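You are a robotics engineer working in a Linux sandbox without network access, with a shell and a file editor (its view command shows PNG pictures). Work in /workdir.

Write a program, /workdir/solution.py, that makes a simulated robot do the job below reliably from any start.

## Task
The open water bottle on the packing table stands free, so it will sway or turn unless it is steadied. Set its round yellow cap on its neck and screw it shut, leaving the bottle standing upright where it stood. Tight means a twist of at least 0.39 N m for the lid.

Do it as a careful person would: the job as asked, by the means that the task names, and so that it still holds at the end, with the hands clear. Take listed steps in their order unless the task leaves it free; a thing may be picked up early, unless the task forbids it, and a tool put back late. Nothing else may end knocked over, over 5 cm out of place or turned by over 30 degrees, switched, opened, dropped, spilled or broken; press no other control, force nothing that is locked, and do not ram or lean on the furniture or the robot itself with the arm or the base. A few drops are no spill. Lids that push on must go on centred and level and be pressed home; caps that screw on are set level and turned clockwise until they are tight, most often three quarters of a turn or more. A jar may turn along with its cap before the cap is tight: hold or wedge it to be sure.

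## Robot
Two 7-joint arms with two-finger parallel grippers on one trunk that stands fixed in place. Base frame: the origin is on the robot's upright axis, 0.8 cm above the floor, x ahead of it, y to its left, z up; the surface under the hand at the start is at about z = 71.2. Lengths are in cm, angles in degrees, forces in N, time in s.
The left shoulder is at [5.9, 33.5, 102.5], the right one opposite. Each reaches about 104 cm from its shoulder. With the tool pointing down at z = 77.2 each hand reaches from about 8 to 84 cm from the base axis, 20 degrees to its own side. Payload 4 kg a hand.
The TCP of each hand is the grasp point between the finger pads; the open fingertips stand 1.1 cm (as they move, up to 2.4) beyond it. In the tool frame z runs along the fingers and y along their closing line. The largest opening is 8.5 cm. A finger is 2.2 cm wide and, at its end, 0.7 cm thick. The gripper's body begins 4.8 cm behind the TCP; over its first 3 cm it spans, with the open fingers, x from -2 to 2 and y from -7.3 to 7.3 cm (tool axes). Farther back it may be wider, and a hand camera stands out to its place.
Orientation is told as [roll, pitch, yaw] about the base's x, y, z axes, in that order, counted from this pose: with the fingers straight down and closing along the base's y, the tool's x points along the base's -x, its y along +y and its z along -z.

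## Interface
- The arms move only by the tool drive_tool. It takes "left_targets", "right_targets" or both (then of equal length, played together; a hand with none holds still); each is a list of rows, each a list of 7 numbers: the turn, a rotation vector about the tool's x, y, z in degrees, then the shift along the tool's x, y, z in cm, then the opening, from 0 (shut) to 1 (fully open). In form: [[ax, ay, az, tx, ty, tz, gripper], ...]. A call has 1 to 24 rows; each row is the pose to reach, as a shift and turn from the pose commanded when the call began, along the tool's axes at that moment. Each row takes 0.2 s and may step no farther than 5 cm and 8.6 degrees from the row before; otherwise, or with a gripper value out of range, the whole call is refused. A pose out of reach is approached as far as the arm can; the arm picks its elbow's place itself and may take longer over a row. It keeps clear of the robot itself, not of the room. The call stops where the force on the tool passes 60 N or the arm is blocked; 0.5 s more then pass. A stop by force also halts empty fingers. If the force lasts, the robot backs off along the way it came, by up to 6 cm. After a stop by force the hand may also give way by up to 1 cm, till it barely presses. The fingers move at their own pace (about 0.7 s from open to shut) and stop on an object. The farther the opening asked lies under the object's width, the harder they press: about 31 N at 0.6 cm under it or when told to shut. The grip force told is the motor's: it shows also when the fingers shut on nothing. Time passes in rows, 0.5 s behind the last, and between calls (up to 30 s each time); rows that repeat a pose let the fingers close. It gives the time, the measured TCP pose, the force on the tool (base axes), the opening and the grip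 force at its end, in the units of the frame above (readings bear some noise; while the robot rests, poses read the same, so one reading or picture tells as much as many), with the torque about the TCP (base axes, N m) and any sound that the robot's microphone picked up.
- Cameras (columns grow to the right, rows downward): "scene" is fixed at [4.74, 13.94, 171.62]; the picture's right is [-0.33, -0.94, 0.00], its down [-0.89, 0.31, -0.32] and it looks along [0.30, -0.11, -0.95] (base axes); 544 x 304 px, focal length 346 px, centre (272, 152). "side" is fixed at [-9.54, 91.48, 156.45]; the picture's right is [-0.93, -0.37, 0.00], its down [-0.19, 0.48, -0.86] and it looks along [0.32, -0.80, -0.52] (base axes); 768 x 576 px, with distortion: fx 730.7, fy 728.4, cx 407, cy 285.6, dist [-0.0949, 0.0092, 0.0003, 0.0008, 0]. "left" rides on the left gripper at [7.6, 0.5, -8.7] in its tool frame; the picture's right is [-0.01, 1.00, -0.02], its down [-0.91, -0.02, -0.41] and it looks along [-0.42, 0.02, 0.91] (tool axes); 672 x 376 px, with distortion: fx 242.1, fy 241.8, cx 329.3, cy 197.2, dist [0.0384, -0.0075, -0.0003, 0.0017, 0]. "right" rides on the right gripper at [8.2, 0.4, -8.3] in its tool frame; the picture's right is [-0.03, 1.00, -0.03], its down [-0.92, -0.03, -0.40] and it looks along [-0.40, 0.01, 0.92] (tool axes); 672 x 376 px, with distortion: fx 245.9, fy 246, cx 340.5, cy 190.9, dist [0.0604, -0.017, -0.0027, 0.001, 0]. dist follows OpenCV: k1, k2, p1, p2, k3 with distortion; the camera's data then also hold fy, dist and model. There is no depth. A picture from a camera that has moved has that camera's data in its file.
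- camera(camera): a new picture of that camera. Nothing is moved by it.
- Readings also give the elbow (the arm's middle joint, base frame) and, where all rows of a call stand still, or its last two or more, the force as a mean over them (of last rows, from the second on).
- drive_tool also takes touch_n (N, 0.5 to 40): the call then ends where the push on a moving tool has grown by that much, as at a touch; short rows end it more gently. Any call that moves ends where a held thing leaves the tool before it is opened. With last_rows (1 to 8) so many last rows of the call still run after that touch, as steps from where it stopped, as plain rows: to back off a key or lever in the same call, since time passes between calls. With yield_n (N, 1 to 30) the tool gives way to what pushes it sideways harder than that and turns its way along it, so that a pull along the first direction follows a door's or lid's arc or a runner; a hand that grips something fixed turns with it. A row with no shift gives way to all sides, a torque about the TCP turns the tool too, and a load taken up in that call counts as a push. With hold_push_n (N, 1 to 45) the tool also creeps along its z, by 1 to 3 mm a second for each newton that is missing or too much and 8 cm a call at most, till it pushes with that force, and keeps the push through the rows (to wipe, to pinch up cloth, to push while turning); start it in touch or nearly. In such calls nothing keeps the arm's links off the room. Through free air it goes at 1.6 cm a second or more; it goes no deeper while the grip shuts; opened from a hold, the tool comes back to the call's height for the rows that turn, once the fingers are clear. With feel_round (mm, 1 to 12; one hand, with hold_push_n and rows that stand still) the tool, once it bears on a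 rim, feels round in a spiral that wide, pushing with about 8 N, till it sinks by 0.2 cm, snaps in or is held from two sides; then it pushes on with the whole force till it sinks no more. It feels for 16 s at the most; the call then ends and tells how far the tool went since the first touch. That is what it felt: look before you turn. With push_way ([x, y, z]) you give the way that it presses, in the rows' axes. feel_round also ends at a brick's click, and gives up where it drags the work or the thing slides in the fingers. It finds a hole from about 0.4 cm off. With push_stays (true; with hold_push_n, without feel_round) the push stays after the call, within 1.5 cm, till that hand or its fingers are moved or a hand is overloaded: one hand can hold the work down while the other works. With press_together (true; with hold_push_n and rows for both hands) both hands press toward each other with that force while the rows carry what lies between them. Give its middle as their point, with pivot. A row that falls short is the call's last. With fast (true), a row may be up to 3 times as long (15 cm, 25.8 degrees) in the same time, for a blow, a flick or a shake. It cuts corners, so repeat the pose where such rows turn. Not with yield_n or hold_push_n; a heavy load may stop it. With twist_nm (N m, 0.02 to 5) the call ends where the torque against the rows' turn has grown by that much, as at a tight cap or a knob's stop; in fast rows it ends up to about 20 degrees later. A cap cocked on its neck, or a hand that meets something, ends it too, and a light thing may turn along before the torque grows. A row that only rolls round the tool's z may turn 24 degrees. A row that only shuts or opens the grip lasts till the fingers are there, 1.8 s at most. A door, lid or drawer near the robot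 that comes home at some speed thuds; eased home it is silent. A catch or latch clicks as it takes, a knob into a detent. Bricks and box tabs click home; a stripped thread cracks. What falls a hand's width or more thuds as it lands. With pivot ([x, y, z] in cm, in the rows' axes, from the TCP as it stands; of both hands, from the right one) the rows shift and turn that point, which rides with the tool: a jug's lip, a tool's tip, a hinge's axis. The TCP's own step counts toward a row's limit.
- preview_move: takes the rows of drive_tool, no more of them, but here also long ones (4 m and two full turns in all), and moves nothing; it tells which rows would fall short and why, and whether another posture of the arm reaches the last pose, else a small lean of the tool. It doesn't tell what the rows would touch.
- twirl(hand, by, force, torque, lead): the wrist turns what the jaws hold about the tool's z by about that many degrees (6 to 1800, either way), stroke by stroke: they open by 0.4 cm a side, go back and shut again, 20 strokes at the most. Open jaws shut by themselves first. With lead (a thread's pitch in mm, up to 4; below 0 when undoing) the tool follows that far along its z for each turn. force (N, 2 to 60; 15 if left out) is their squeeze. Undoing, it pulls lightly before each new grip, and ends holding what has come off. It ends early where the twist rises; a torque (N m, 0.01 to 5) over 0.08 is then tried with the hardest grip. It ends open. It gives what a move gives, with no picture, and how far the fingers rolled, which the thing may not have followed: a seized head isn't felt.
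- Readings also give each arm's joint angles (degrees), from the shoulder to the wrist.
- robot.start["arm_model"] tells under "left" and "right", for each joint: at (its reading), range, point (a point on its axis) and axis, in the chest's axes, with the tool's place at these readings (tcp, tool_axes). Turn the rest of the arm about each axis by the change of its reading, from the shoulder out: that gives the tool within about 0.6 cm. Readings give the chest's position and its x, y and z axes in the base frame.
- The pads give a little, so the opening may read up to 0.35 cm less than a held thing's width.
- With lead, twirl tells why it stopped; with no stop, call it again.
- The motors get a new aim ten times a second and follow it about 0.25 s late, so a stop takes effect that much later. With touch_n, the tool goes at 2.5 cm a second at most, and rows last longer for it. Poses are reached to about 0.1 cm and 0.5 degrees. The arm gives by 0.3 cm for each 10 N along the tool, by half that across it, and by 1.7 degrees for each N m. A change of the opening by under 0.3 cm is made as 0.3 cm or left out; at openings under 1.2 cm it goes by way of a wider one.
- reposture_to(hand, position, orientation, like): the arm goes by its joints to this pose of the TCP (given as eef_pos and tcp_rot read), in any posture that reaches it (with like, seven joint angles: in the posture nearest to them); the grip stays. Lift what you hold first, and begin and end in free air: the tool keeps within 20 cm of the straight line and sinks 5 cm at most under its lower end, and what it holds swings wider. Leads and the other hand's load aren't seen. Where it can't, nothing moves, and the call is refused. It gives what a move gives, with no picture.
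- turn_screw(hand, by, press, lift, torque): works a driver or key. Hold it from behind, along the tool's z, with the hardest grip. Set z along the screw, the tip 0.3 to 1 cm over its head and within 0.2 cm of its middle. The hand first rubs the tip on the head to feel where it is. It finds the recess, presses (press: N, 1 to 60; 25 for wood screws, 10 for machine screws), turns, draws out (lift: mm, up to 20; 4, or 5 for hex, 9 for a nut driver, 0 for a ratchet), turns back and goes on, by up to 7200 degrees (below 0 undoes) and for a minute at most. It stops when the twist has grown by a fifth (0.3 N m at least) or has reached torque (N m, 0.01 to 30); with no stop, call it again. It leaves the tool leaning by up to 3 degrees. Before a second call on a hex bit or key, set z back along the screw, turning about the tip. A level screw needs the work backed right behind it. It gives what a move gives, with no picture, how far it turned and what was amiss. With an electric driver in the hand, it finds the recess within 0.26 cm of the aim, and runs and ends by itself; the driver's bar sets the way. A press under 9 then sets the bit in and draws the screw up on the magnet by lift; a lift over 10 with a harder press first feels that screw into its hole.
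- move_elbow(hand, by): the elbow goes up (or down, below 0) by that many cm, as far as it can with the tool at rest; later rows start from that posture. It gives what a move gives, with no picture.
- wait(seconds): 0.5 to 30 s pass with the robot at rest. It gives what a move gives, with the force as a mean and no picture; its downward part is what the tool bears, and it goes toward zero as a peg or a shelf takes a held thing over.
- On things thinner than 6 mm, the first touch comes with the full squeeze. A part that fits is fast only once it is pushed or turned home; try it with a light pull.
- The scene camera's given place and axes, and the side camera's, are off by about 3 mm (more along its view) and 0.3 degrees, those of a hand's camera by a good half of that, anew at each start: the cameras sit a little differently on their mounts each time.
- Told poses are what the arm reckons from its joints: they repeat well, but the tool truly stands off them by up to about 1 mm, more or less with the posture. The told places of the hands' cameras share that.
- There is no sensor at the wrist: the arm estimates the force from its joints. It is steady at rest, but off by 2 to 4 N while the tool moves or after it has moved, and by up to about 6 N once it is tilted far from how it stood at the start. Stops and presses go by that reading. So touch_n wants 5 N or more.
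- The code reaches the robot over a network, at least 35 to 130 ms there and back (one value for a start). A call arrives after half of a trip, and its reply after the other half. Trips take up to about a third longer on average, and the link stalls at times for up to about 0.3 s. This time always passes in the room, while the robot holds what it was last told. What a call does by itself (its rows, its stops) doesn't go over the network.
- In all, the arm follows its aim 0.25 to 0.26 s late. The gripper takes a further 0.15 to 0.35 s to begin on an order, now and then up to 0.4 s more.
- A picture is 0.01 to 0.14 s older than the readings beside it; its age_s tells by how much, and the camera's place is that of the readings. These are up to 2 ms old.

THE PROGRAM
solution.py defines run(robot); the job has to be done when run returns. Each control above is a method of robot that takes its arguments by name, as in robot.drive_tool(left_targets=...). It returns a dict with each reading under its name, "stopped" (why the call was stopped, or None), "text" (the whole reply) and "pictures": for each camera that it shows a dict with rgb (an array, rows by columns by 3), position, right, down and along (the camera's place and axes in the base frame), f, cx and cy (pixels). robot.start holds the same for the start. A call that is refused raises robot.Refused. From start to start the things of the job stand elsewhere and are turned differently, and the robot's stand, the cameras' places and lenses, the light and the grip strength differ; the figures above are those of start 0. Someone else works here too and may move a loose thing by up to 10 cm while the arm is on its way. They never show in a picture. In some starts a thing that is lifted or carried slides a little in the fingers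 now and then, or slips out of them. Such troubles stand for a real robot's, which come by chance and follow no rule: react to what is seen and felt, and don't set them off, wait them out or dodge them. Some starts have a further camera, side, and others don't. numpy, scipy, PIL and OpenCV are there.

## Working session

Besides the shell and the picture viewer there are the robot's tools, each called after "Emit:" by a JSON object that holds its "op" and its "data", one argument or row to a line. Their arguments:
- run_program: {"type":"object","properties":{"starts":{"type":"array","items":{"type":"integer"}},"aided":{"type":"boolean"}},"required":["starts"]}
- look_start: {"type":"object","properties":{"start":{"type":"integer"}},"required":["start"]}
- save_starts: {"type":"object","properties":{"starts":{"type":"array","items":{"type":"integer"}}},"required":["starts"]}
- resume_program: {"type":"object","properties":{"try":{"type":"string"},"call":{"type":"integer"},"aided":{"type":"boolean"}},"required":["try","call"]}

Start 0 reads:
time: 0.0
left_eef_pos: [41.52, 19.71, 115.08]
left_tcp_rot: [0.0, 0.0, 0.0]
left_ft_force: [0.0, 0.0, 0.0]
left_torque: [0.0, 0.0, 0.0]
left_opening: 8.52
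left_finger_force: 0.1
left_joint angles: [-6.3, 11.4, -34.2, 76.5, 6.4, 93.9, 153.1]
left_elbow: [13.89, 34.5, 143.81]
right_eef_pos: [45.15, -8.61, 112.05]
right_tcp_rot: [0.1, 0.0, 0.0]
right_ft_force: [0.0, 0.0, 0.0]
right_torque: [0.0, 0.0, 0.0]
right_opening: 8.52
right_finger_force: 0.0
right_joint angles: [19.4, 21.8, -20.0, 67.1, 7.3, 92.3, 142.2]
right_elbow: [20.7, -28.42, 141.6]
chest position: [0.0, 0.02, 102.5]
chest axes: [[1.0, 0.0003, 0.0], [-0.0003, 1.0, 0.0], [0.0, 0.0, 1.0]]
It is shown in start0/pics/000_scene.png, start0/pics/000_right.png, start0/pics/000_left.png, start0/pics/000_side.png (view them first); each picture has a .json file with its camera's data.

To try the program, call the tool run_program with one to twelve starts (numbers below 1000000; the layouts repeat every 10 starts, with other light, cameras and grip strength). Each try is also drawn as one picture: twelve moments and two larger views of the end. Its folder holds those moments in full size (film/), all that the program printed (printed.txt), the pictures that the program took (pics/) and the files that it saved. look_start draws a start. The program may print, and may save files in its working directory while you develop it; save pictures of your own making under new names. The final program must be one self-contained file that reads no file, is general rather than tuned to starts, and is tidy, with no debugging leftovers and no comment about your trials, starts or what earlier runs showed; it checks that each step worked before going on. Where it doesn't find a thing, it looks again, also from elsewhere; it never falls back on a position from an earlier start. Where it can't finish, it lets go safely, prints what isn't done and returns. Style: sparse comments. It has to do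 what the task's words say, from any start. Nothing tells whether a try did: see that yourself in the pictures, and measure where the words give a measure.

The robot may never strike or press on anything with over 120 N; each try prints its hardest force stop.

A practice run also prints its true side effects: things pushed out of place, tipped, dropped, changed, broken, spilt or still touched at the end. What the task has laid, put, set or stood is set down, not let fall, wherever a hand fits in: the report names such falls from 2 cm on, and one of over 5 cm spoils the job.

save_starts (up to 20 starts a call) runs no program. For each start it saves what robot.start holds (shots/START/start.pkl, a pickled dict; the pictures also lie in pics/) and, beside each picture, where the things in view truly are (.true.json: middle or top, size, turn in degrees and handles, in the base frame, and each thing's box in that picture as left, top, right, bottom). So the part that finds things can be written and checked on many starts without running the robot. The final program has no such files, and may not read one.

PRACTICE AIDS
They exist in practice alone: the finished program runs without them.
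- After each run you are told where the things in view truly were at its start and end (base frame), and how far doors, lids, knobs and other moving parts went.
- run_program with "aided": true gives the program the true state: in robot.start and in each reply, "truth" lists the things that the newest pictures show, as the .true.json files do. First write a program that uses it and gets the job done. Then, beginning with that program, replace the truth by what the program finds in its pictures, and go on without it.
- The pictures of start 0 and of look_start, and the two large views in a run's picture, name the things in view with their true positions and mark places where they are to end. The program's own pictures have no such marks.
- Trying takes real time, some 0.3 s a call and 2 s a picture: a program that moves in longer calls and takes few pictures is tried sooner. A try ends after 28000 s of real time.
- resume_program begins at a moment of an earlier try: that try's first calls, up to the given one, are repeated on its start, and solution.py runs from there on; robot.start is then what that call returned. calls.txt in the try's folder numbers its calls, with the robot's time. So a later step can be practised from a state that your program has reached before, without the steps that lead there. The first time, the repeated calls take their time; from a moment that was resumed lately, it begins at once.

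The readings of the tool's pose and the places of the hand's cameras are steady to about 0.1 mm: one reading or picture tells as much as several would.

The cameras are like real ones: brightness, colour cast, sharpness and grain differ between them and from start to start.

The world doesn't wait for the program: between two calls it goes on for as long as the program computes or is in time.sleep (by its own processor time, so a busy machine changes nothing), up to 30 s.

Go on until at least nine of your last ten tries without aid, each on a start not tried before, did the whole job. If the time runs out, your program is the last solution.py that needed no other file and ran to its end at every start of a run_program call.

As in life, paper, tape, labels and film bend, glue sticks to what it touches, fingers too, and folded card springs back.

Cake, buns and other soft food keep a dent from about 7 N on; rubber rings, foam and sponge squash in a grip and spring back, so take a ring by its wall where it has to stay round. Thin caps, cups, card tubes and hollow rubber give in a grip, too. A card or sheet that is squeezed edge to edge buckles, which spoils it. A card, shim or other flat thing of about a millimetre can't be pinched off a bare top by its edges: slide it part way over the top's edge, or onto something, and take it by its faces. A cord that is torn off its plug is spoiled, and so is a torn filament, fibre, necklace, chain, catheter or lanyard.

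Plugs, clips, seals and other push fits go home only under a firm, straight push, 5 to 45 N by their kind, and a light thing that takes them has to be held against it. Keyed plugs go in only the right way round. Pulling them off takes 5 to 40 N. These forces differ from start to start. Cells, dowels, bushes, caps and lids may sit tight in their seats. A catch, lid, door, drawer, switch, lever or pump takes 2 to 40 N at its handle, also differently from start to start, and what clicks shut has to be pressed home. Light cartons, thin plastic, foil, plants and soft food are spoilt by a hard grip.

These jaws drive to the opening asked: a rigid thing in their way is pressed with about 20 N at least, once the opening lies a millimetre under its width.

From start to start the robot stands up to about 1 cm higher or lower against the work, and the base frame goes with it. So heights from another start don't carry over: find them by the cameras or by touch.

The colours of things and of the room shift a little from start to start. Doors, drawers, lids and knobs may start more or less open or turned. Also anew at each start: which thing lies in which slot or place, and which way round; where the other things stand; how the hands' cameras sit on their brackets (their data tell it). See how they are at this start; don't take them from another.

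```bash
cd /workdir; ls -laR . | head -50; for f in start0/pics/*.json; do echo $f; cat $f; echo; done; nproc; python3 -c "import cv2, scipy, numpy; print(cv2.__version__, scipy.__version__, numpy.__version__)"
```

```text
.:
total 16
drwxr-xr-x  4 agent agent 4096 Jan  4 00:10 .
drwxr-xr-x 22 root  root  4096 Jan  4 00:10 ..
drwxr-xr-x  2 agent agent 4096 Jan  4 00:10 pics
drwxr-xr-x  3 agent agent 4096 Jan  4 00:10 start0

./pics:
total 8
drwxr-xr-x 2 agent agent 4096 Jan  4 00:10 .
drwxr-xr-x 4 agent agent 4096 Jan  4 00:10 ..

./start0:
total 12
drwxr-xr-x 3 agent agent 4096 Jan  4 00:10 .
drwxr-xr-x 4 agent agent 4096 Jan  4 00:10 ..
drwxr-xr-x 2 agent agent 4096 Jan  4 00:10 pics

./start0/pics:
total 1532
drwxr-xr-x 2 agent agent   4096 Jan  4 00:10 .
drwxr-xr-x 3 agent agent   4096 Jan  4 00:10 ..
-rw-r--r-- 1 agent agent    270 Jan  1  1970 000_left.json
-rw-r--r-- 1 agent agent 373136 Jan  1  1970 000_left.png
-rw-r--r-- 1 agent agent    272 Jan  1  1970 000_right.json
-rw-r--r-- 1 agent agent 335825 Jan  1  1970 000_right.png
-rw-r--r-- 1 agent agent    195 Jan  1  1970 000_scene.json
-rw-r--r-- 1 agent agent 287436 Jan  1  1970 000_scene.png
-rw-r--r-- 1 agent agent    273 Jan  1  1970 000_side.json
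-rw-r--r-- 1 agent agent 537723 Jan  1  1970 000_side.png
start0/pics/000_left.json
{"position": [33.81, 20.25, 123.8], "right": [0.012, 0.9996, 0.0238], "down": [0.9101, -0.0208, 0.414], "along": [0.4143, 0.0167, -0.91], "f": 242.1, "cx": 329.3, "cy": 197.2, "fy": 241.8, "dist": [0.0384, -0.0075, -0.0003, 0.0017, 0], "model": "radial", "age_s": 0.031}
start0/pics/000_right.json
{"position": [36.86, -8.3, 120.34], "right": [0.0259, 0.9993, 0.0264], "down": [0.9169, -0.0343, 0.3978], "along": [0.3983, 0.0138, -0.9171], "f": 245.9, "cx": 340.5, "cy": 190.9, "fy": 246.0, "dist": [0.0604, -0.017, -0.0027, 0.001, 0], "model": "radial", "age_s": 0.039}
start0/pics/000_scene.json
{"position": [4.74, 13.94, 171.62], "right": [-0.3278, -0.9447, 0.0], "down": [-0.8944, 0.3104, -0.3221], "along": [0.3043, -0.1056, -0.9467], "f": 346.4, "cx": 272.0, "cy": 152.0, "age_s": 0.05}
start0/pics/000_side.json
{"position": [-9.54, 91.48, 156.45], "right": [-0.9293, -0.3694, 0.0], "down": [-0.1913, 0.4812, -0.8555], "along": [0.316, -0.795, -0.5179], "f": 730.7, "cx": 407.0, "cy": 285.6, "fy": 728.4, "dist": [-0.0949, 0.0092, 0.0003, 0.0008, 0], "model": "radial", "age_s": 0.019}
2
4.12.0 1.16.1 2.3.5
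```

View /workdir/start0/pics/000_scene.png

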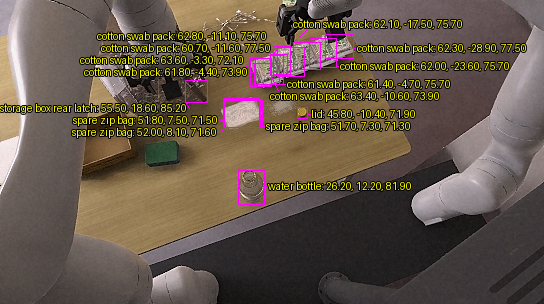

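View /workdir/start0/pics/000_right.png

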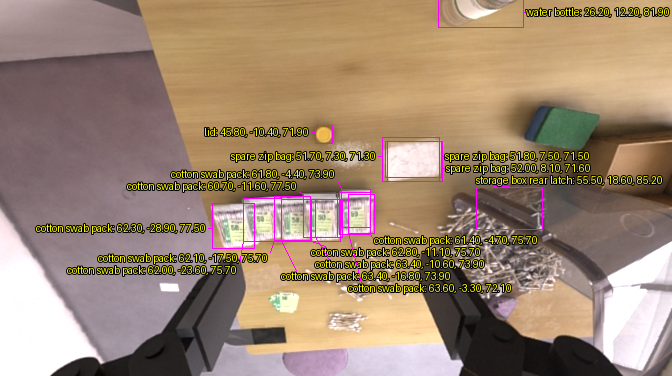

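View /workdir/start0/pics/000_left.png

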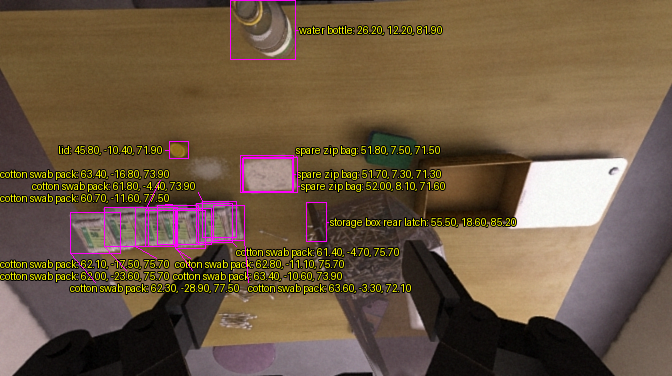

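View /workdir/start0/pics/000_side.png

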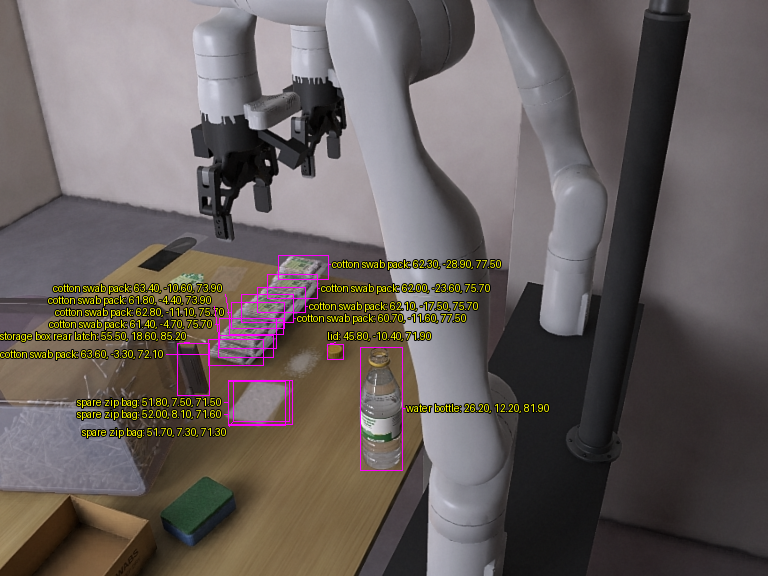

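Emit:
{"op": "save_starts", "data": {
  "starts": [0,1,2,3,4,5,6,7,8,9,10,11,12,13,14,15,16,17,18,19]
}}

```text
shots/0: start.pkl, pics/000_scene.true.json, pics/000_right.true.json, pics/000_left.true.json, pics/000_side.true.json
shots/1: start.pkl, pics/000_scene.true.json, pics/000_right.true.json, pics/000_left.true.json
shots/2: start.pkl, pics/000_scene.true.json, pics/000_right.true.json, pics/000_left.true.json, pics/000_side.true.json
shots/3: start.pkl, pics/000_scene.true.json, pics/000_right.true.json, pics/000_left.true.json
shots/4: start.pkl, pics/000_scene.true.json, pics/000_right.true.json, pics/000_left.true.json
shots/5: start.pkl, pics/000_scene.true.json, pics/000_right.true.json, pics/000_left.true.json, pics/000_side.true.json
shots/6: start.pkl, pics/000_scene.true.json, pics/000_right.true.json, pics/000_left.true.json, pics/000_side.true.json
shots/7: start.pkl, pics/000_scene.true.json, pics/000_right.true.json, pics/000_left.true.json, pics/000_side.true.json
shots/8: start.pkl, pics/000_scene.true.json, pics/000_right.true.json, pics/000_left.true.json, pics/000_side.true.json
shots/9: start.pkl, pics/000_scene.true.json, pics/000_right.true.json, pics/000_left.true.json, pics/000_side.true.json
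shots/10: start.pkl, pics/000_scene.true.json, pics/000_right.true.json, pics/000_left.true.json
shots/11: start.pkl, pics/000_scene.true.json, pics/000_right.true.json, pics/000_left.true.json
shots/12: start.pkl, pics/000_scene.true.json, pics/000_right.true.json, pics/000_left.true.json
shots/13: start.pkl, pics/000_scene.true.json, pics/000_right.true.json, pics/000_left.true.json
shots/14: start.pkl, pics/000_scene.true.json, pics/000_right.true.json, pics/000_left.true.json
shots/15: start.pkl, pics/000_scene.true.json, pics/000_right.true.json, pics/000_left.true.json, pics/000_side.true.json
shots/16: start.pkl, pics/000_scene.true.json, pics/000_right.true.json, pics/000_left.true.json, pics/000_side.true.json
shots/17: start.pkl, pics/000_scene.true.json, pics/000_right.true.json, pics/000_left.true.json, pics/000_side.true.json
shots/18: start.pkl, pics/000_scene.true.json, pics/000_right.true.json, pics/000_left.true.json, pics/000_side.true.json
shots/19: start.pkl, pics/000_scene.true.json, pics/000_right.true.json, pics/000_left.true.json
```

```bash
cd /workdir; ls -R shots | head -40
```

```text
shots:
0
1
10
11
12
13
14
15
16
17
18
19
2
3
4
5
6
7
8
9

shots/0:
pics
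start.pkl

shots/0/pics:
000_left.json
000_left.png
000_left.true.json
000_right.json
000_right.png
000_right.true.json
000_scene.json
000_scene.png
000_scene.true.json
000_side.json
000_side.png
000_side.true.json
```

```bash
cd /workdir; cat shots/0/pics/000_scene.true.json | head -c 3500; echo; python3 -c "
import pickle, json, glob
s=pickle.load(open('shots/0/start.pkl','rb'))
for k,v in s.items():
    if k=='pictures':
        for c,p in v.items(): print(c,{a:(b if a!='rgb' else b.shape) for a,b in p.items()})
    else: print(k,':',v)
for i in range(20):
    s=pickle.load(open(f'shots/{i}/start.pkl','rb'))
    d={}
    for f in glob.glob(f'shots/{i}/pics/*.true.json'):
        t=json.load(open(f))
        t=t if isinstance(t,list) else t.get('things',t)
        for o in t:
            d[o['name']]=o
    print(i,s['left_eef_pos'],s['left_tcp_rot'],s['right_eef_pos'],s['right_tcp_rot'], s['pictures']['scene']['position'])
    for n in ('lid','water bottle'):
        print('    ',{k:v for k,v in d.get(n,{}).items() if k!='box'})
"
```

```text
{"time_s": 0.0, "things": [{"name": "water bottle", "centre": [26.2, 12.2, 81.9], "size": [6.4, 6.4, 21.3], "yaw": 163.0, "tilt": 0, "foot_top_z": [71.2, 92.5], "box": [238, 170, 264, 204]}, {"name": "storage box rear latch", "centre": [55.5, 18.6, 85.2], "handles": [[55.0, 18.5, 85.1]], "moves": "turns", "axis": [0.06, -0.16, -0.98], "pivot": [56.9, 19.2, 85.2], "now": 92.0, "shut_open": [0.0, 120.0], "box": [185, 80, 207, 102]}, {"name": "cotton swab pack", "centre": [60.7, -11.6, 77.5], "size": [6.0, 9.4, 1.8], "yaw": 90.0, "tilt": 0, "foot_top_z": [76.6, 78.4], "box": [277, 47, 304, 76]}, {"name": "lid", "centre": [45.8, -10.4, 71.9], "size": [3.2, 3.2, 1.3], "yaw": 139.0, "tilt": 0, "foot_top_z": [71.2, 72.5], "box": [297,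 107, 307, 118]}, {"name": "cotton swab pack", "centre": [61.4, -4.7, 75.7], "size": [6.0, 9.4, 1.8], "yaw": 90.0, "tilt": 0, "foot_top_z": [74.8, 76.6], "box": [255, 55, 283, 84]}, {"name": "cotton swab pack", "centre": [62.8, -11.1, 75.7], "size": [6.0, 9.4, 1.8], "yaw": 91.0, "tilt": 0, "foot_top_z": [74.8, 76.6], "box": [273, 46, 290, 74]}, {"name": "cotton swab pack", "centre": [62.1, -17.5, 75.7], "size": [6.0, 9.4, 1.8], "yaw": 93.0, "tilt": 0, "foot_top_z": [74.8, 76.6], "box": [293, 42, 320, 69]}, {"name": "cotton swab pack", "centre": [61.8, -4.4, 73.9], "size": [6.0, 9.4, 1.8], "yaw": 90.0, "tilt": 0, "foot_top_z": [73.0, 74.8], "box": [254, 63, 279, 84]}, {"name": "cotton swab pack", "centre": [63.4, -10.6, 73.9], "size": [6.0, 9.4, 1.8], "yaw": 92.0, "tilt": 0, "foot_top_z": [73.0, 74.8], "box": [270, 54, 287, 75]}, {"name": "cotton swab pack", "centre": [62.0, -23.6, 75.7], "size": [6.0, 9.4, 1.8], "yaw": 93.0, "tilt": 0, "foot_top_z": [74.8, 76.6], "box": [309, 37, 336, 66]}, {"name": "cotton swab pack", "centre": [63.4, -16.8, 73.9], "size": [6.0, 9.4, 1.8], "yaw": 93.0, "tilt": 0, "foot_top_z": [73.0, 74.8]}, {"name": "cotton swab pack", "centre": [62.3, -28.9, 77.5], "size": [6.0, 9.4, 1.8], "yaw": 93.0, "tilt": 0, "foot_top_z": [76.6, 78.4], "box": [325, 35, 355, 57]}, {"name": "spare zip bag", "centre": [51.8, 7.5, 71.5], "corners": [[47.8, 2.3, 71.4], [55.0, 1.8, 71.4], [55.9, 12.5, 71.5], [48.7, 13.1, 71.6]], "top_z": 71.7, "box": [224, 100, 260, 127]}, {"name": "spare zip bag", "centre": [51.7, 7.3, 71.3], "corners": [[47.0, 11.6, 71.3], [49.5, 1.2, 71.3], [56.5, 2.8, 71.3], [54.0, 13.3, 71.4]], "top_z": 71.5, "box": [223, 99, 262, 127]}, {"name": "spare zip bag", "centre": [52.0, 8.1, 71.6], "corners": [[47.8, 12.9, 71.7], [49.2, 2.2, 71.5], [56.3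, 3.2, 71.5], [54.9, 13.9, 71.7]], "top_z": 71.8, "box": [223, 98, 259, 129]}, {"name": "cotton swab pack", "centre": [63.6, -3.3, 72.1], "size": [6.0, 9.4, 1.8], "yaw": 91.0, "tilt": 0, "foot_top_z": [71.2, 73.0], "box": [250, 58, 271, 86]}]}
stopped : None
text : time: 0.0
left_eef_pos: [41.52, 19.71, 115.08]
left_tcp_rot: [0.0, 0.0, 0.0]
left_ft_force: [0.0, 0.0, 0.0]
left_torque: [0.0, 0.0, 0.0]
left_opening: 8.52
left_finger_force: 0.1
left_joint angles: [-6.3, 11.4, -34.2, 76.5, 6.4, 93.9, 153.1]
left_elbow: [13.89, 34.5, 143.81]
right_eef_pos: [45.15, -8.61, 112.05]
right_tcp_rot: [0.1, 0.0, 0.0]
right_ft_force: [0.0, 0.0, 0.0]
right_torque: [0.0, 0.0, 0.0]
right_opening: 8.52
right_finger_force: 0.0
right_joint angles: [19.4, 21.8, -20.0, 67.1, 7.3, 92.3, 142.2]
right_elbow: [20.7, -28.42, 141.6]
chest position: [0.0, 0.02, 102.5]
chest axes: [[1.0, 0.0003, 0.0], [-0.0003, 1.0, 0.0], [0.0, 0.0, 1.0]]
time : 0.0
left_eef_pos : [41.52, 19.71, 115.08]
left_tcp_rot : [0.0, 0.0, 0.0]
left_ft_force : [0.0, 0.0, 0.0]
left_torque : [0.0, 0.0, 0.0]
left_opening : 8.52
left_finger_force : 0.1
left_joint angles : [-6.3, 11.4, -34.2, 76.5, 6.4, 93.9, 153.1]
left_elbow : [13.89, 34.5, 143.81]
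right_eef_pos : [45.15, -8.61, 112.05]
right_tcp_rot : [0.1, 0.0, 0.0]
right_ft_force : [0.0, 0.0, 0.0]
right_torque : [0.0, 0.0, 0.0]
right_opening : 8.52
right_finger_force : 0.0
right_joint angles : [19.4, 21.8, -20.0, 67.1, 7.3, 92.3, 142.2]
right_elbow : [20.7, -28.42, 141.6]
chest position : [0.0, 0.02, 102.5]
chest axes : [[1.0, 0.0003, 0.0], [-0.0003, 1.0, 0.0], [0.0, 0.0, 1.0]]
scene {'position': array([  4.74,  13.94, 171.62]), 'right': array([-0.3278, -0.9447,  0.    ]), 'down': array([-0.8944,  0.3104, -0.3221]), 'along': array([ 0.3043, -0.1056, -0.9467]), 'f': 346.4, 'cx': 272.0, 'cy': 152.0, 'age_s': 0.05, 'rgb': (304, 544, 3)}
right {'position': array([ 36.86,  -8.3 , 120.34]), 'right': array([0.0259, 0.9993, 0.0264]), 'down': array([ 0.9169, -0.0343,  0.3978]), 'along': array([ 0.3983,  0.0138, -0.9171]), 'f': 245.9, 'cx': 340.5, 'cy': 190.9, 'fy': 246.0, 'dist': array([ 0.0604, -0.017 , -0.0027,  0.001 ,  0.    ]), 'model': 'radial', 'age_s': 0.039, 'rgb': (376, 672, 3)}
left {'position': array([ 33.81,  20.25, 123.8 ]), 'right': array([0.012 , 0.9996, 0.0238]), 'down': array([ 0.9101, -0.0208,  0.414 ]), 'along': array([ 0.4143,  0.0167, -0.91  ]), 'f': 242.1, 'cx': 329.3, 'cy': 197.2, 'fy': 241.8, 'dist': array([ 0.0384, -0.0075, -0.0003,  0.0017,  0.    ]), 'model': 'radial', 'age_s': 0.031, 'rgb': (376, 672, 3)}
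side {'position': array([ -9.54,  91.48, 156.45]), 'right': array([-0.9293, -0.3694,  0.    ]), 'down': array([-0.1913,  0.4812, -0.8555]), 'along': array([ 0.316 , -0.795 , -0.5179]), 'f': 730.7, 'cx': 407.0, 'cy': 285.6, 'fy': 728.4, 'dist': array([-0.0949,  0.0092,  0.0003,  0.0008,  0.    ]), 'model': 'radial', 'age_s': 0.019, 'rgb': (576, 768, 3)}
arm_model : {'left': {'at': [-6.34, 11.45, -34.25, 76.53, 6.42, 93.94, 153.1], 'range': [[-175.0, 175.0], [-126.0, 126.0], [-175.0, 175.0], [2.0, 145.0], [-175.0, 175.0], [-117.0, 117.0], [-175.0, 175.0]], 'point': [[6.0, 33.0, -12.84], [5.94, 33.53, 0.0], [10.02, 34.63, 20.62], [13.88, 34.53, 41.31], [32.13, 24.55, 42.81], [41.54, 19.74, 43.54], [41.53, 19.73, 26.8]], 'axis': [[0.0, 0.0, -1.0], [-0.1104, 0.9939, 0.0], [0.1973, 0.0219, 0.9801], [0.457, 0.8824, -0.1117], [0.8894, -0.4519, 0.0688], [0.453, 0.8915, -0.0001], [0.0, -0.0002, -1.0]], 'slides': [False, False, False, False, False, False, False], 'tcp': [41.53, 19.72, 12.59], 'tool_axes': [[-1.0, 0.0006, 0.0], [0.0006, 1.0, -0.0002], [0.0, -0.0002, -1.0]]}, 'right': {'at': [19.39, 21.77, -20.03, 67.06, 7.26, 92.28, 142.17], 'range': [[-175.0, 175.0], [-126.0, 126.0], [-175.0, 175.0], [2.0, 145.0], [-175.0, 175.0], [-117.0, 117.0], [-175.0, 175.0]], 'point': [[6.0, -33.0, -12.84], [6.18, -33.51, 0.0], [13.75, -31.52, 19.54], [20.72, -28.43, 39.16], [36.79, -15.17, 40.09], [45.14, -8.67, 40.53], [45.14, -8.63, 23.78]], 'axis': [[0.0, 0.0, 1.0], [-0.332, 0.9433, 0.0], [-0.3499, -0.1232, -0.9287], [-0.612, 0.7806, 0.1271], [-0.7895, -0.6123, -0.0411], [-0.6129, 0.7902, 0.0009], [-0.0005, -0.0015, 1.0]], 'slides': [False, False, False, False, False, False, False], 'tcp': [45.14, -8.61, 9.58], 'tool_axes': [[-1.0, 0.0005, -0.0005], [0.0005, 1.0, 0.0015], [0.0005, 0.0015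, -1.0]]}}
0 [41.52, 19.71, 115.08] [0.0, 0.0, 0.0] [45.15, -8.61, 112.05] [0.1, 0.0, 0.0] [  4.74  13.94 171.62]
     {'name': 'lid', 'centre': [45.8, -10.4, 71.9], 'size': [3.2, 3.2, 1.3], 'yaw': 139.0, 'tilt': 0, 'foot_top_z': [71.2, 72.5]}
     {'name': 'water bottle', 'centre': [26.2, 12.2, 81.9], 'size': [6.4, 6.4, 21.3], 'yaw': 163.0, 'tilt': 0, 'foot_top_z': [71.2, 92.5]}
1 [47.78, 31.95, 107.19] [0.0, 0.0, 0.0] [44.58, -11.25, 106.58] [-0.1, 0.0, 0.0] [ 26.72  19.89 176.78]
     {'name': 'lid', 'centre': [44.7, -19.5, 71.7], 'size': [3.2, 3.2, 1.3], 'yaw': 47.0, 'tilt': 0, 'foot_top_z': [71.1, 72.4]}
     {'name': 'water bottle', 'centre': [34.2, 18.3, 81.7], 'size': [6.4, 6.4, 21.3], 'yaw': -6.0, 'tilt': 0, 'foot_top_z': [71.1, 92.4]}
2 [44.3, 44.3, 109.91] [-0.1, 0.0, 0.0] [37.62, 0.48, 105.58] [0.0, 0.0, 0.0] [ -0.82   1.36 174.22]
     {'name': 'lid', 'centre': [40.9, -9.2, 71.7], 'size': [3.2, 3.2, 1.3], 'yaw': 51.0, 'tilt': 0, 'foot_top_z': [71.1, 72.4]}
     {'name': 'water bottle', 'centre': [38.2, 30.0, 81.7], 'size': [6.4, 6.4, 21.3], 'yaw': -159.0, 'tilt': 0, 'foot_top_z': [71.1, 92.4]}
3 [51.36, 30.25, 106.46] [0.0, -0.1, 0.1] [43.79, -14.01, 111.15] [0.0, 0.0, 0.1] [ 60.37  19.77 175.23]
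     {}
     {'name': 'water bottle', 'centre': [53.8, 15.4, 81.7], 'size': [6.4, 6.4, 21.3], 'yaw': -174.0, 'tilt': 0, 'foot_top_z': [71.1, 92.4]}
4 [39.51, 23.53, 114.61] [0.0, 0.0, 0.0] [44.09, -13.0, 112.86] [0.0, 0.1, 0.1] [ 50.15  24.07 167.98]
     {'name': 'lid', 'centre': [38.9, -13.3, 72.6], 'size': [3.2, 3.2, 1.3], 'yaw': 33.0, 'tilt': 0, 'foot_top_z': [71.9, 73.2]}
     {'name': 'water bottle', 'centre': [50.1, 17.3, 82.6], 'size': [6.4, 6.4, 21.3], 'yaw': 15.0, 'tilt': 0, 'foot_top_z': [71.9, 93.2]}
5 [40.88, 20.98, 112.05] [0.0, 0.0, 0.0] [44.47, -11.68, 108.48] [0.1, 0.0, 0.0] [  1.19   3.44 150.07]
     {}
     {'name': 'water bottle', 'centre': [74.5, 14.9, 81.9], 'size': [6.4, 6.4, 21.3], 'yaw': -31.0, 'tilt': 0, 'foot_top_z': [71.3, 92.6]}
6 [43.89, 13.69, 113.22] [0.0, -0.1, 0.0] [45.76, -29.32, 106.78] [0.0, 0.0, 0.0] [  1.62   0.51 149.58]
     {'name': 'lid', 'centre': [46.6, -11.1, 72.7], 'size': [3.2, 3.2, 1.3], 'yaw': 137.0, 'tilt': 0, 'foot_top_z': [72.1, 73.4]}
     {'name': 'water bottle', 'centre': [37.2, -4.0, 82.7], 'size': [6.4, 6.4, 21.3], 'yaw': -140.0, 'tilt': 0, 'foot_top_z': [72.1, 93.4]}
7 [41.71, 19.38, 115.77] [0.0, 0.1, 0.0] [42.05, -18.54, 106.97] [0.0, 0.0, 0.0] [  1.63  -2.02 149.92]
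     {}
     {'name': 'water bottle', 'centre': [72.1, 8.0, 82.2], 'size': [6.4, 6.4, 21.3], 'yaw': -121.0, 'tilt': 0, 'foot_top_z': [71.6, 92.9]}
8 [42.33, 18.01, 112.89] [-0.1, 0.0, 0.1] [44.05, -13.23, 107.96] [0.0, 0.0, 0.0] [  0.93  -1.7  149.03]
     {'name': 'lid', 'centre': [54.2, -3.2, 72.3], 'size': [3.2, 3.2, 1.3], 'yaw': 84.0, 'tilt': 0, 'foot_top_z': [71.6, 72.9]}
     {'name': 'water bottle', 'centre': [47.7, 5.2, 82.3], 'size': [6.4, 6.4, 21.3], 'yaw': -152.0, 'tilt': 0, 'foot_top_z': [71.6, 92.9]}
9 [47.7, 25.93, 107.28] [0.0, 0.0, 0.0] [43.68, -14.45, 108.94] [0.0, -0.1, 0.0] [ 84.1    1.69 175.49]
     {}
     {'name': 'water bottle', 'centre': [68.2, 7.2, 83.1], 'size': [6.4, 6.4, 21.3], 'yaw': 65.0, 'tilt': 0, 'foot_top_z': [72.4, 93.7]}
10 [38.66, 24.97, 112.33] [0.1, -0.1, 0.1] [36.34, -9.68, 114.93] [0.0, 0.0, 0.0] [ 30.19   8.82 176.89]
     {'name': 'lid', 'centre': [45.8, -10.4, 73.0], 'size': [3.2, 3.2, 1.3], 'yaw': 139.0, 'tilt': 0, 'foot_top_z': [72.4, 73.7]}
     {'name': 'water bottle', 'centre': [26.2, 12.2, 83.0], 'size': [6.4, 6.4, 21.3], 'yaw': 163.0, 'tilt': 0, 'foot_top_z': [72.4, 93.7]}
11 [48.73, 24.24, 106.84] [0.0, -0.1, 0.0] [44.89, -9.99, 110.45] [0.0, 0.0, -0.1] [ 38.3   23.93 172.09]
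     {'name': 'lid', 'centre': [44.7, -19.5, 72.6], 'size': [3.2, 3.2, 1.3], 'yaw': 47.0, 'tilt': 0, 'foot_top_z': [71.9, 73.2]}
     {'name': 'water bottle', 'centre': [34.2, 18.3, 82.6], 'size': [6.4, 6.4, 21.3], 'yaw': -6.0, 'tilt': 0, 'foot_top_z': [71.9, 93.2]}
12 [40.9, 35.85, 117.43] [-0.1, -0.1, 0.0] [37.48, 3.08, 105.05] [0.1, 0.0, 0.0] [  1.8    2.14 150.19]
     {'name': 'lid', 'centre': [40.9, -9.2, 73.3], 'size': [3.2, 3.2, 1.3], 'yaw': 51.0, 'tilt': 0, 'foot_top_z': [72.6, 73.9]}
     {'name': 'water bottle', 'centre': [38.2, 30.0, 83.3], 'size': [6.4, 6.4, 21.3], 'yaw': -159.0, 'tilt': 0, 'foot_top_z': [72.6, 93.9]}
13 [42.34, 17.85, 109.06] [-0.1, 0.0, 0.0] [44.09, -13.06, 113.17] [0.0, 0.0, 0.0] [ 46.07  10.58 209.29]
     {}
     {'name': 'water bottle', 'centre': [53.8, 15.4, 82.4], 'size': [6.4, 6.4, 21.3], 'yaw': -174.0, 'tilt': 0, 'foot_top_z': [71.7, 93.0]}
14 [38.14, 25.69, 116.35] [0.0, 0.0, 0.0] [37.01, -6.35, 113.65] [0.0, 0.1, 0.0] [ 40.76  21.81 206.2 ]
     {'name': 'lid', 'centre': [38.9, -13.3, 72.7], 'size': [3.2, 3.2, 1.3], 'yaw': 33.0, 'tilt': 0, 'foot_top_z': [72.0, 73.3]}
     {'name': 'water bottle', 'centre': [50.1, 17.3, 82.7], 'size': [6.4, 6.4, 21.3], 'yaw': 15.0, 'tilt': 0, 'foot_top_z': [72.0, 93.3]}
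15 [40.23, 22.31, 114.67] [0.0, 0.0, 0.0] [44.51, -11.5, 113.21] [0.0, 0.0, 0.1] [  1.58  -1.15 149.62]
     {}
     {'name': 'water bottle', 'centre': [74.5, 14.9, 83.3], 'size': [6.4, 6.4, 21.3], 'yaw': -31.0, 'tilt': 0, 'foot_top_z': [72.6, 93.9]}
16 [43.54, 14.58, 110.25] [0.0, 0.0, -0.1] [44.98, -30.56, 109.35] [0.0, -0.1, -0.1] [-8.00e-02  8.80e-01  1.48e+02]
     {}
     {'name': 'water bottle', 'centre': [37.2, -4.0, 82.5], 'size': [6.4, 6.4, 21.3], 'yaw': -140.0, 'tilt': 0, 'foot_top_z': [71.9, 93.2]}
17 [34.86, 14.13, 117.21] [0.0, 0.0, -0.1] [43.74, -14.33, 108.28] [0.1, -0.1, 0.1] [  2.32  -1.14 150.67]
     {}
     {'name': 'water bottle', 'centre': [72.1, 8.0, 83.2], 'size': [6.4, 6.4, 21.3], 'yaw': -121.0, 'tilt': 0, 'foot_top_z': [72.5, 93.8]}
18 [39.65, 23.27, 115.58] [0.1, 0.0, 0.0] [41.86, -18.88, 107.76] [0.0, 0.0, 0.1] [  2.23  -0.8  150.46]
     {'name': 'lid', 'centre': [54.2, -3.2, 71.9], 'size': [3.2, 3.2, 1.3], 'yaw': 84.0, 'tilt': 0, 'foot_top_z': [71.2, 72.5]}
     {'name': 'water bottle', 'centre': [47.7, 5.2, 81.9], 'size': [6.4, 6.4, 21.3], 'yaw': -152.0, 'tilt': 0, 'foot_top_z': [71.2, 92.5]}
19 [43.38, 15.16, 114.19] [0.0, 0.0, 0.0] [35.48, -12.52, 115.6] [0.0, 0.0, -0.1] [ 72.26  13.93 177.55]
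     {}
     {'name': 'water bottle', 'centre': [68.2, 7.2, 83.0], 'size': [6.4, 6.4, 21.3], 'yaw': 65.0, 'tilt': 0, 'foot_top_z': [72.4, 93.7]}
```

```bash
cd /workdir; mkdir -p dev; cat > dev/mont.py <<'E'
import pickle, cv2, numpy as np, sys
def mont(ids, out):
    rows=[]
    for i in ids:
        s=pickle.load(open(f'shots/{i}/start.pkl','rb'))
        ims=[]
        for c in ('scene','right','left'):
            im=s['pictures'][c]['rgb'][:,:,::-1]
            im=cv2.resize(im,(672,376)).copy()
            cv2.putText(im,f'{i} {c}',(5,20),0,0.7,(0,0,255),2)
            ims.append(im)
        rows.append(np.hstack(ims))
    cv2.imwrite(out,np.vstack(rows))
mont([1,2,3],'dev/m1.png'); mont([4,5,6],'dev/m2.png'); mont([7,8,9],'dev/m3.png')
E
python3 dev/mont.py; python3 -c "
import pickle
for i in range(20):
    s=pickle.load(open(f'shots/{i}/start.pkl','rb'))
    print(i,[(c,p['rgb'].shape,p['f'],p.get('model')) for c,p in s['pictures'].items()], s['chest position'])
"
```

```text
0 [('scene', (304, 544, 3), 346.4, None), ('right', (376, 672, 3), 245.9, 'radial'), ('left', (376, 672, 3), 242.1, 'radial'), ('side', (576, 768, 3), 730.7, 'radial')] [0.0, 0.02, 102.5]
1 [('scene', (304, 544, 3), 417.6, None), ('right', (376, 672, 3), 258.5, 'radial'), ('left', (376, 672, 3), 232.6, 'radial')] [0.01, 0.01, 102.5]
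2 [('scene', (304, 544, 3), 417.6, None), ('right', (376, 672, 3), 241.8, 'radial'), ('left', (376, 672, 3), 265.2, 'radial'), ('side', (576, 768, 3), 615.7, 'radial')] [-0.0, -0.01, 102.5]
3 [('scene', (304, 544, 3), 417.6, None), ('right', (376, 672, 3), 253.7, 'radial'), ('left', (376, 672, 3), 272.9, 'radial')] [0.0, -0.01, 102.49]
4 [('scene', (304, 544, 3), 385.8, None), ('right', (376, 672, 3), 244.6, 'radial'), ('left', (376, 672, 3), 219.8, 'radial')] [-0.0, 0.0, 102.49]
5 [('scene', (304, 544, 3), 208.7, None), ('right', (376, 672, 3), 254.5, 'radial'), ('left', (376, 672, 3), 241.8, 'radial'), ('side', (576, 768, 3), 722.0, 'radial')] [0.0, -0.01, 102.49]
6 [('scene', (304, 544, 3), 225.8, None), ('right', (376, 672, 3), 238.1, 'radial'), ('left', (376, 672, 3), 273.2, 'radial'), ('side', (576, 768, 3), 695.2, 'radial')] [0.0, -0.01, 102.46]
7 [('scene', (304, 544, 3), 186.7, None), ('right', (376, 672, 3), 287.8, 'radial'), ('left', (376, 672, 3), 265.0, 'radial'), ('side', (576, 768, 3), 524.1, 'radial')] [0.01, -0.0, 102.48]
8 [('scene', (304, 544, 3), 195.0, None), ('right', (376, 672, 3), 263.3, 'radial'), ('left', (376, 672, 3), 226.9, 'radial'), ('side', (576, 768, 3), 723.4, 'radial')] [0.0, 0.01, 102.47]
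9 [('scene', (304, 544, 3), 370.7, None), ('right', (376, 672, 3), 230.2, 'radial'), ('left', (376, 672, 3), 256.4, 'radial'), ('side', (576, 768, 3), 709.2, 'radial')] [0.0, 0.0, 102.46]
10 [('scene', (304, 544, 3), 417.6, None), ('right', (376, 672, 3), 243.3, 'radial'), ('left', (376, 672, 3), 245.5, 'radial')] [-0.0, -0.01, 102.48]
11 [('scene', (304, 544, 3), 417.6, None), ('right', (376, 672, 3), 228.8, 'radial'), ('left', (376, 672, 3), 243.7, 'radial')] [0.0, 0.02, 102.49]
12 [('scene', (304, 544, 3), 214.8, None), ('right', (376, 672, 3), 216.6, 'radial'), ('left', (376, 672, 3), 241.9, 'radial')] [0.01, -0.01, 102.48]
13 [('scene', (304, 544, 3), 417.6, None), ('right', (376, 672, 3), 251.6, 'radial'), ('left', (376, 672, 3), 249.5, 'radial')] [-0.0, -0.0, 102.46]
14 [('scene', (304, 544, 3), 417.6, None), ('right', (376, 672, 3), 291.3, 'radial'), ('left', (376, 672, 3), 263.8, 'radial')] [-0.0, -0.0, 102.47]
15 [('scene', (304, 544, 3), 193.7, None), ('right', (376, 672, 3), 280.4, 'radial'), ('left', (376, 672, 3), 242.1, 'radial'), ('side', (576, 768, 3), 676.9, 'radial')] [0.01, 0.0, 102.48]
16 [('scene', (304, 544, 3), 248.3, None), ('right', (376, 672, 3), 238.8, 'radial'), ('left', (376, 672, 3), 267.8, 'radial'), ('side', (576, 768, 3), 745.4, 'radial')] [0.02, -0.01, 102.48]
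17 [('scene', (304, 544, 3), 249.8, None), ('right', (376, 672, 3), 223.8, 'radial'), ('left', (376, 672, 3), 245.6, 'radial'), ('side', (576, 768, 3), 702.2, 'radial')] [-0.0, 0.0, 102.48]
18 [('scene', (304, 544, 3), 182.4, None), ('right', (376, 672, 3), 260.4, 'radial'), ('left', (376, 672, 3), 237.1, 'radial'), ('side', (576, 768, 3), 723.4, 'radial')] [-0.0, 0.0, 102.49]
19 [('scene', (304, 544, 3), 417.6, None), ('right', (376, 672, 3), 253.7, 'radial'), ('left', (376, 672, 3), 279.3, 'radial')] [-0.01, -0.01, 102.47]
```

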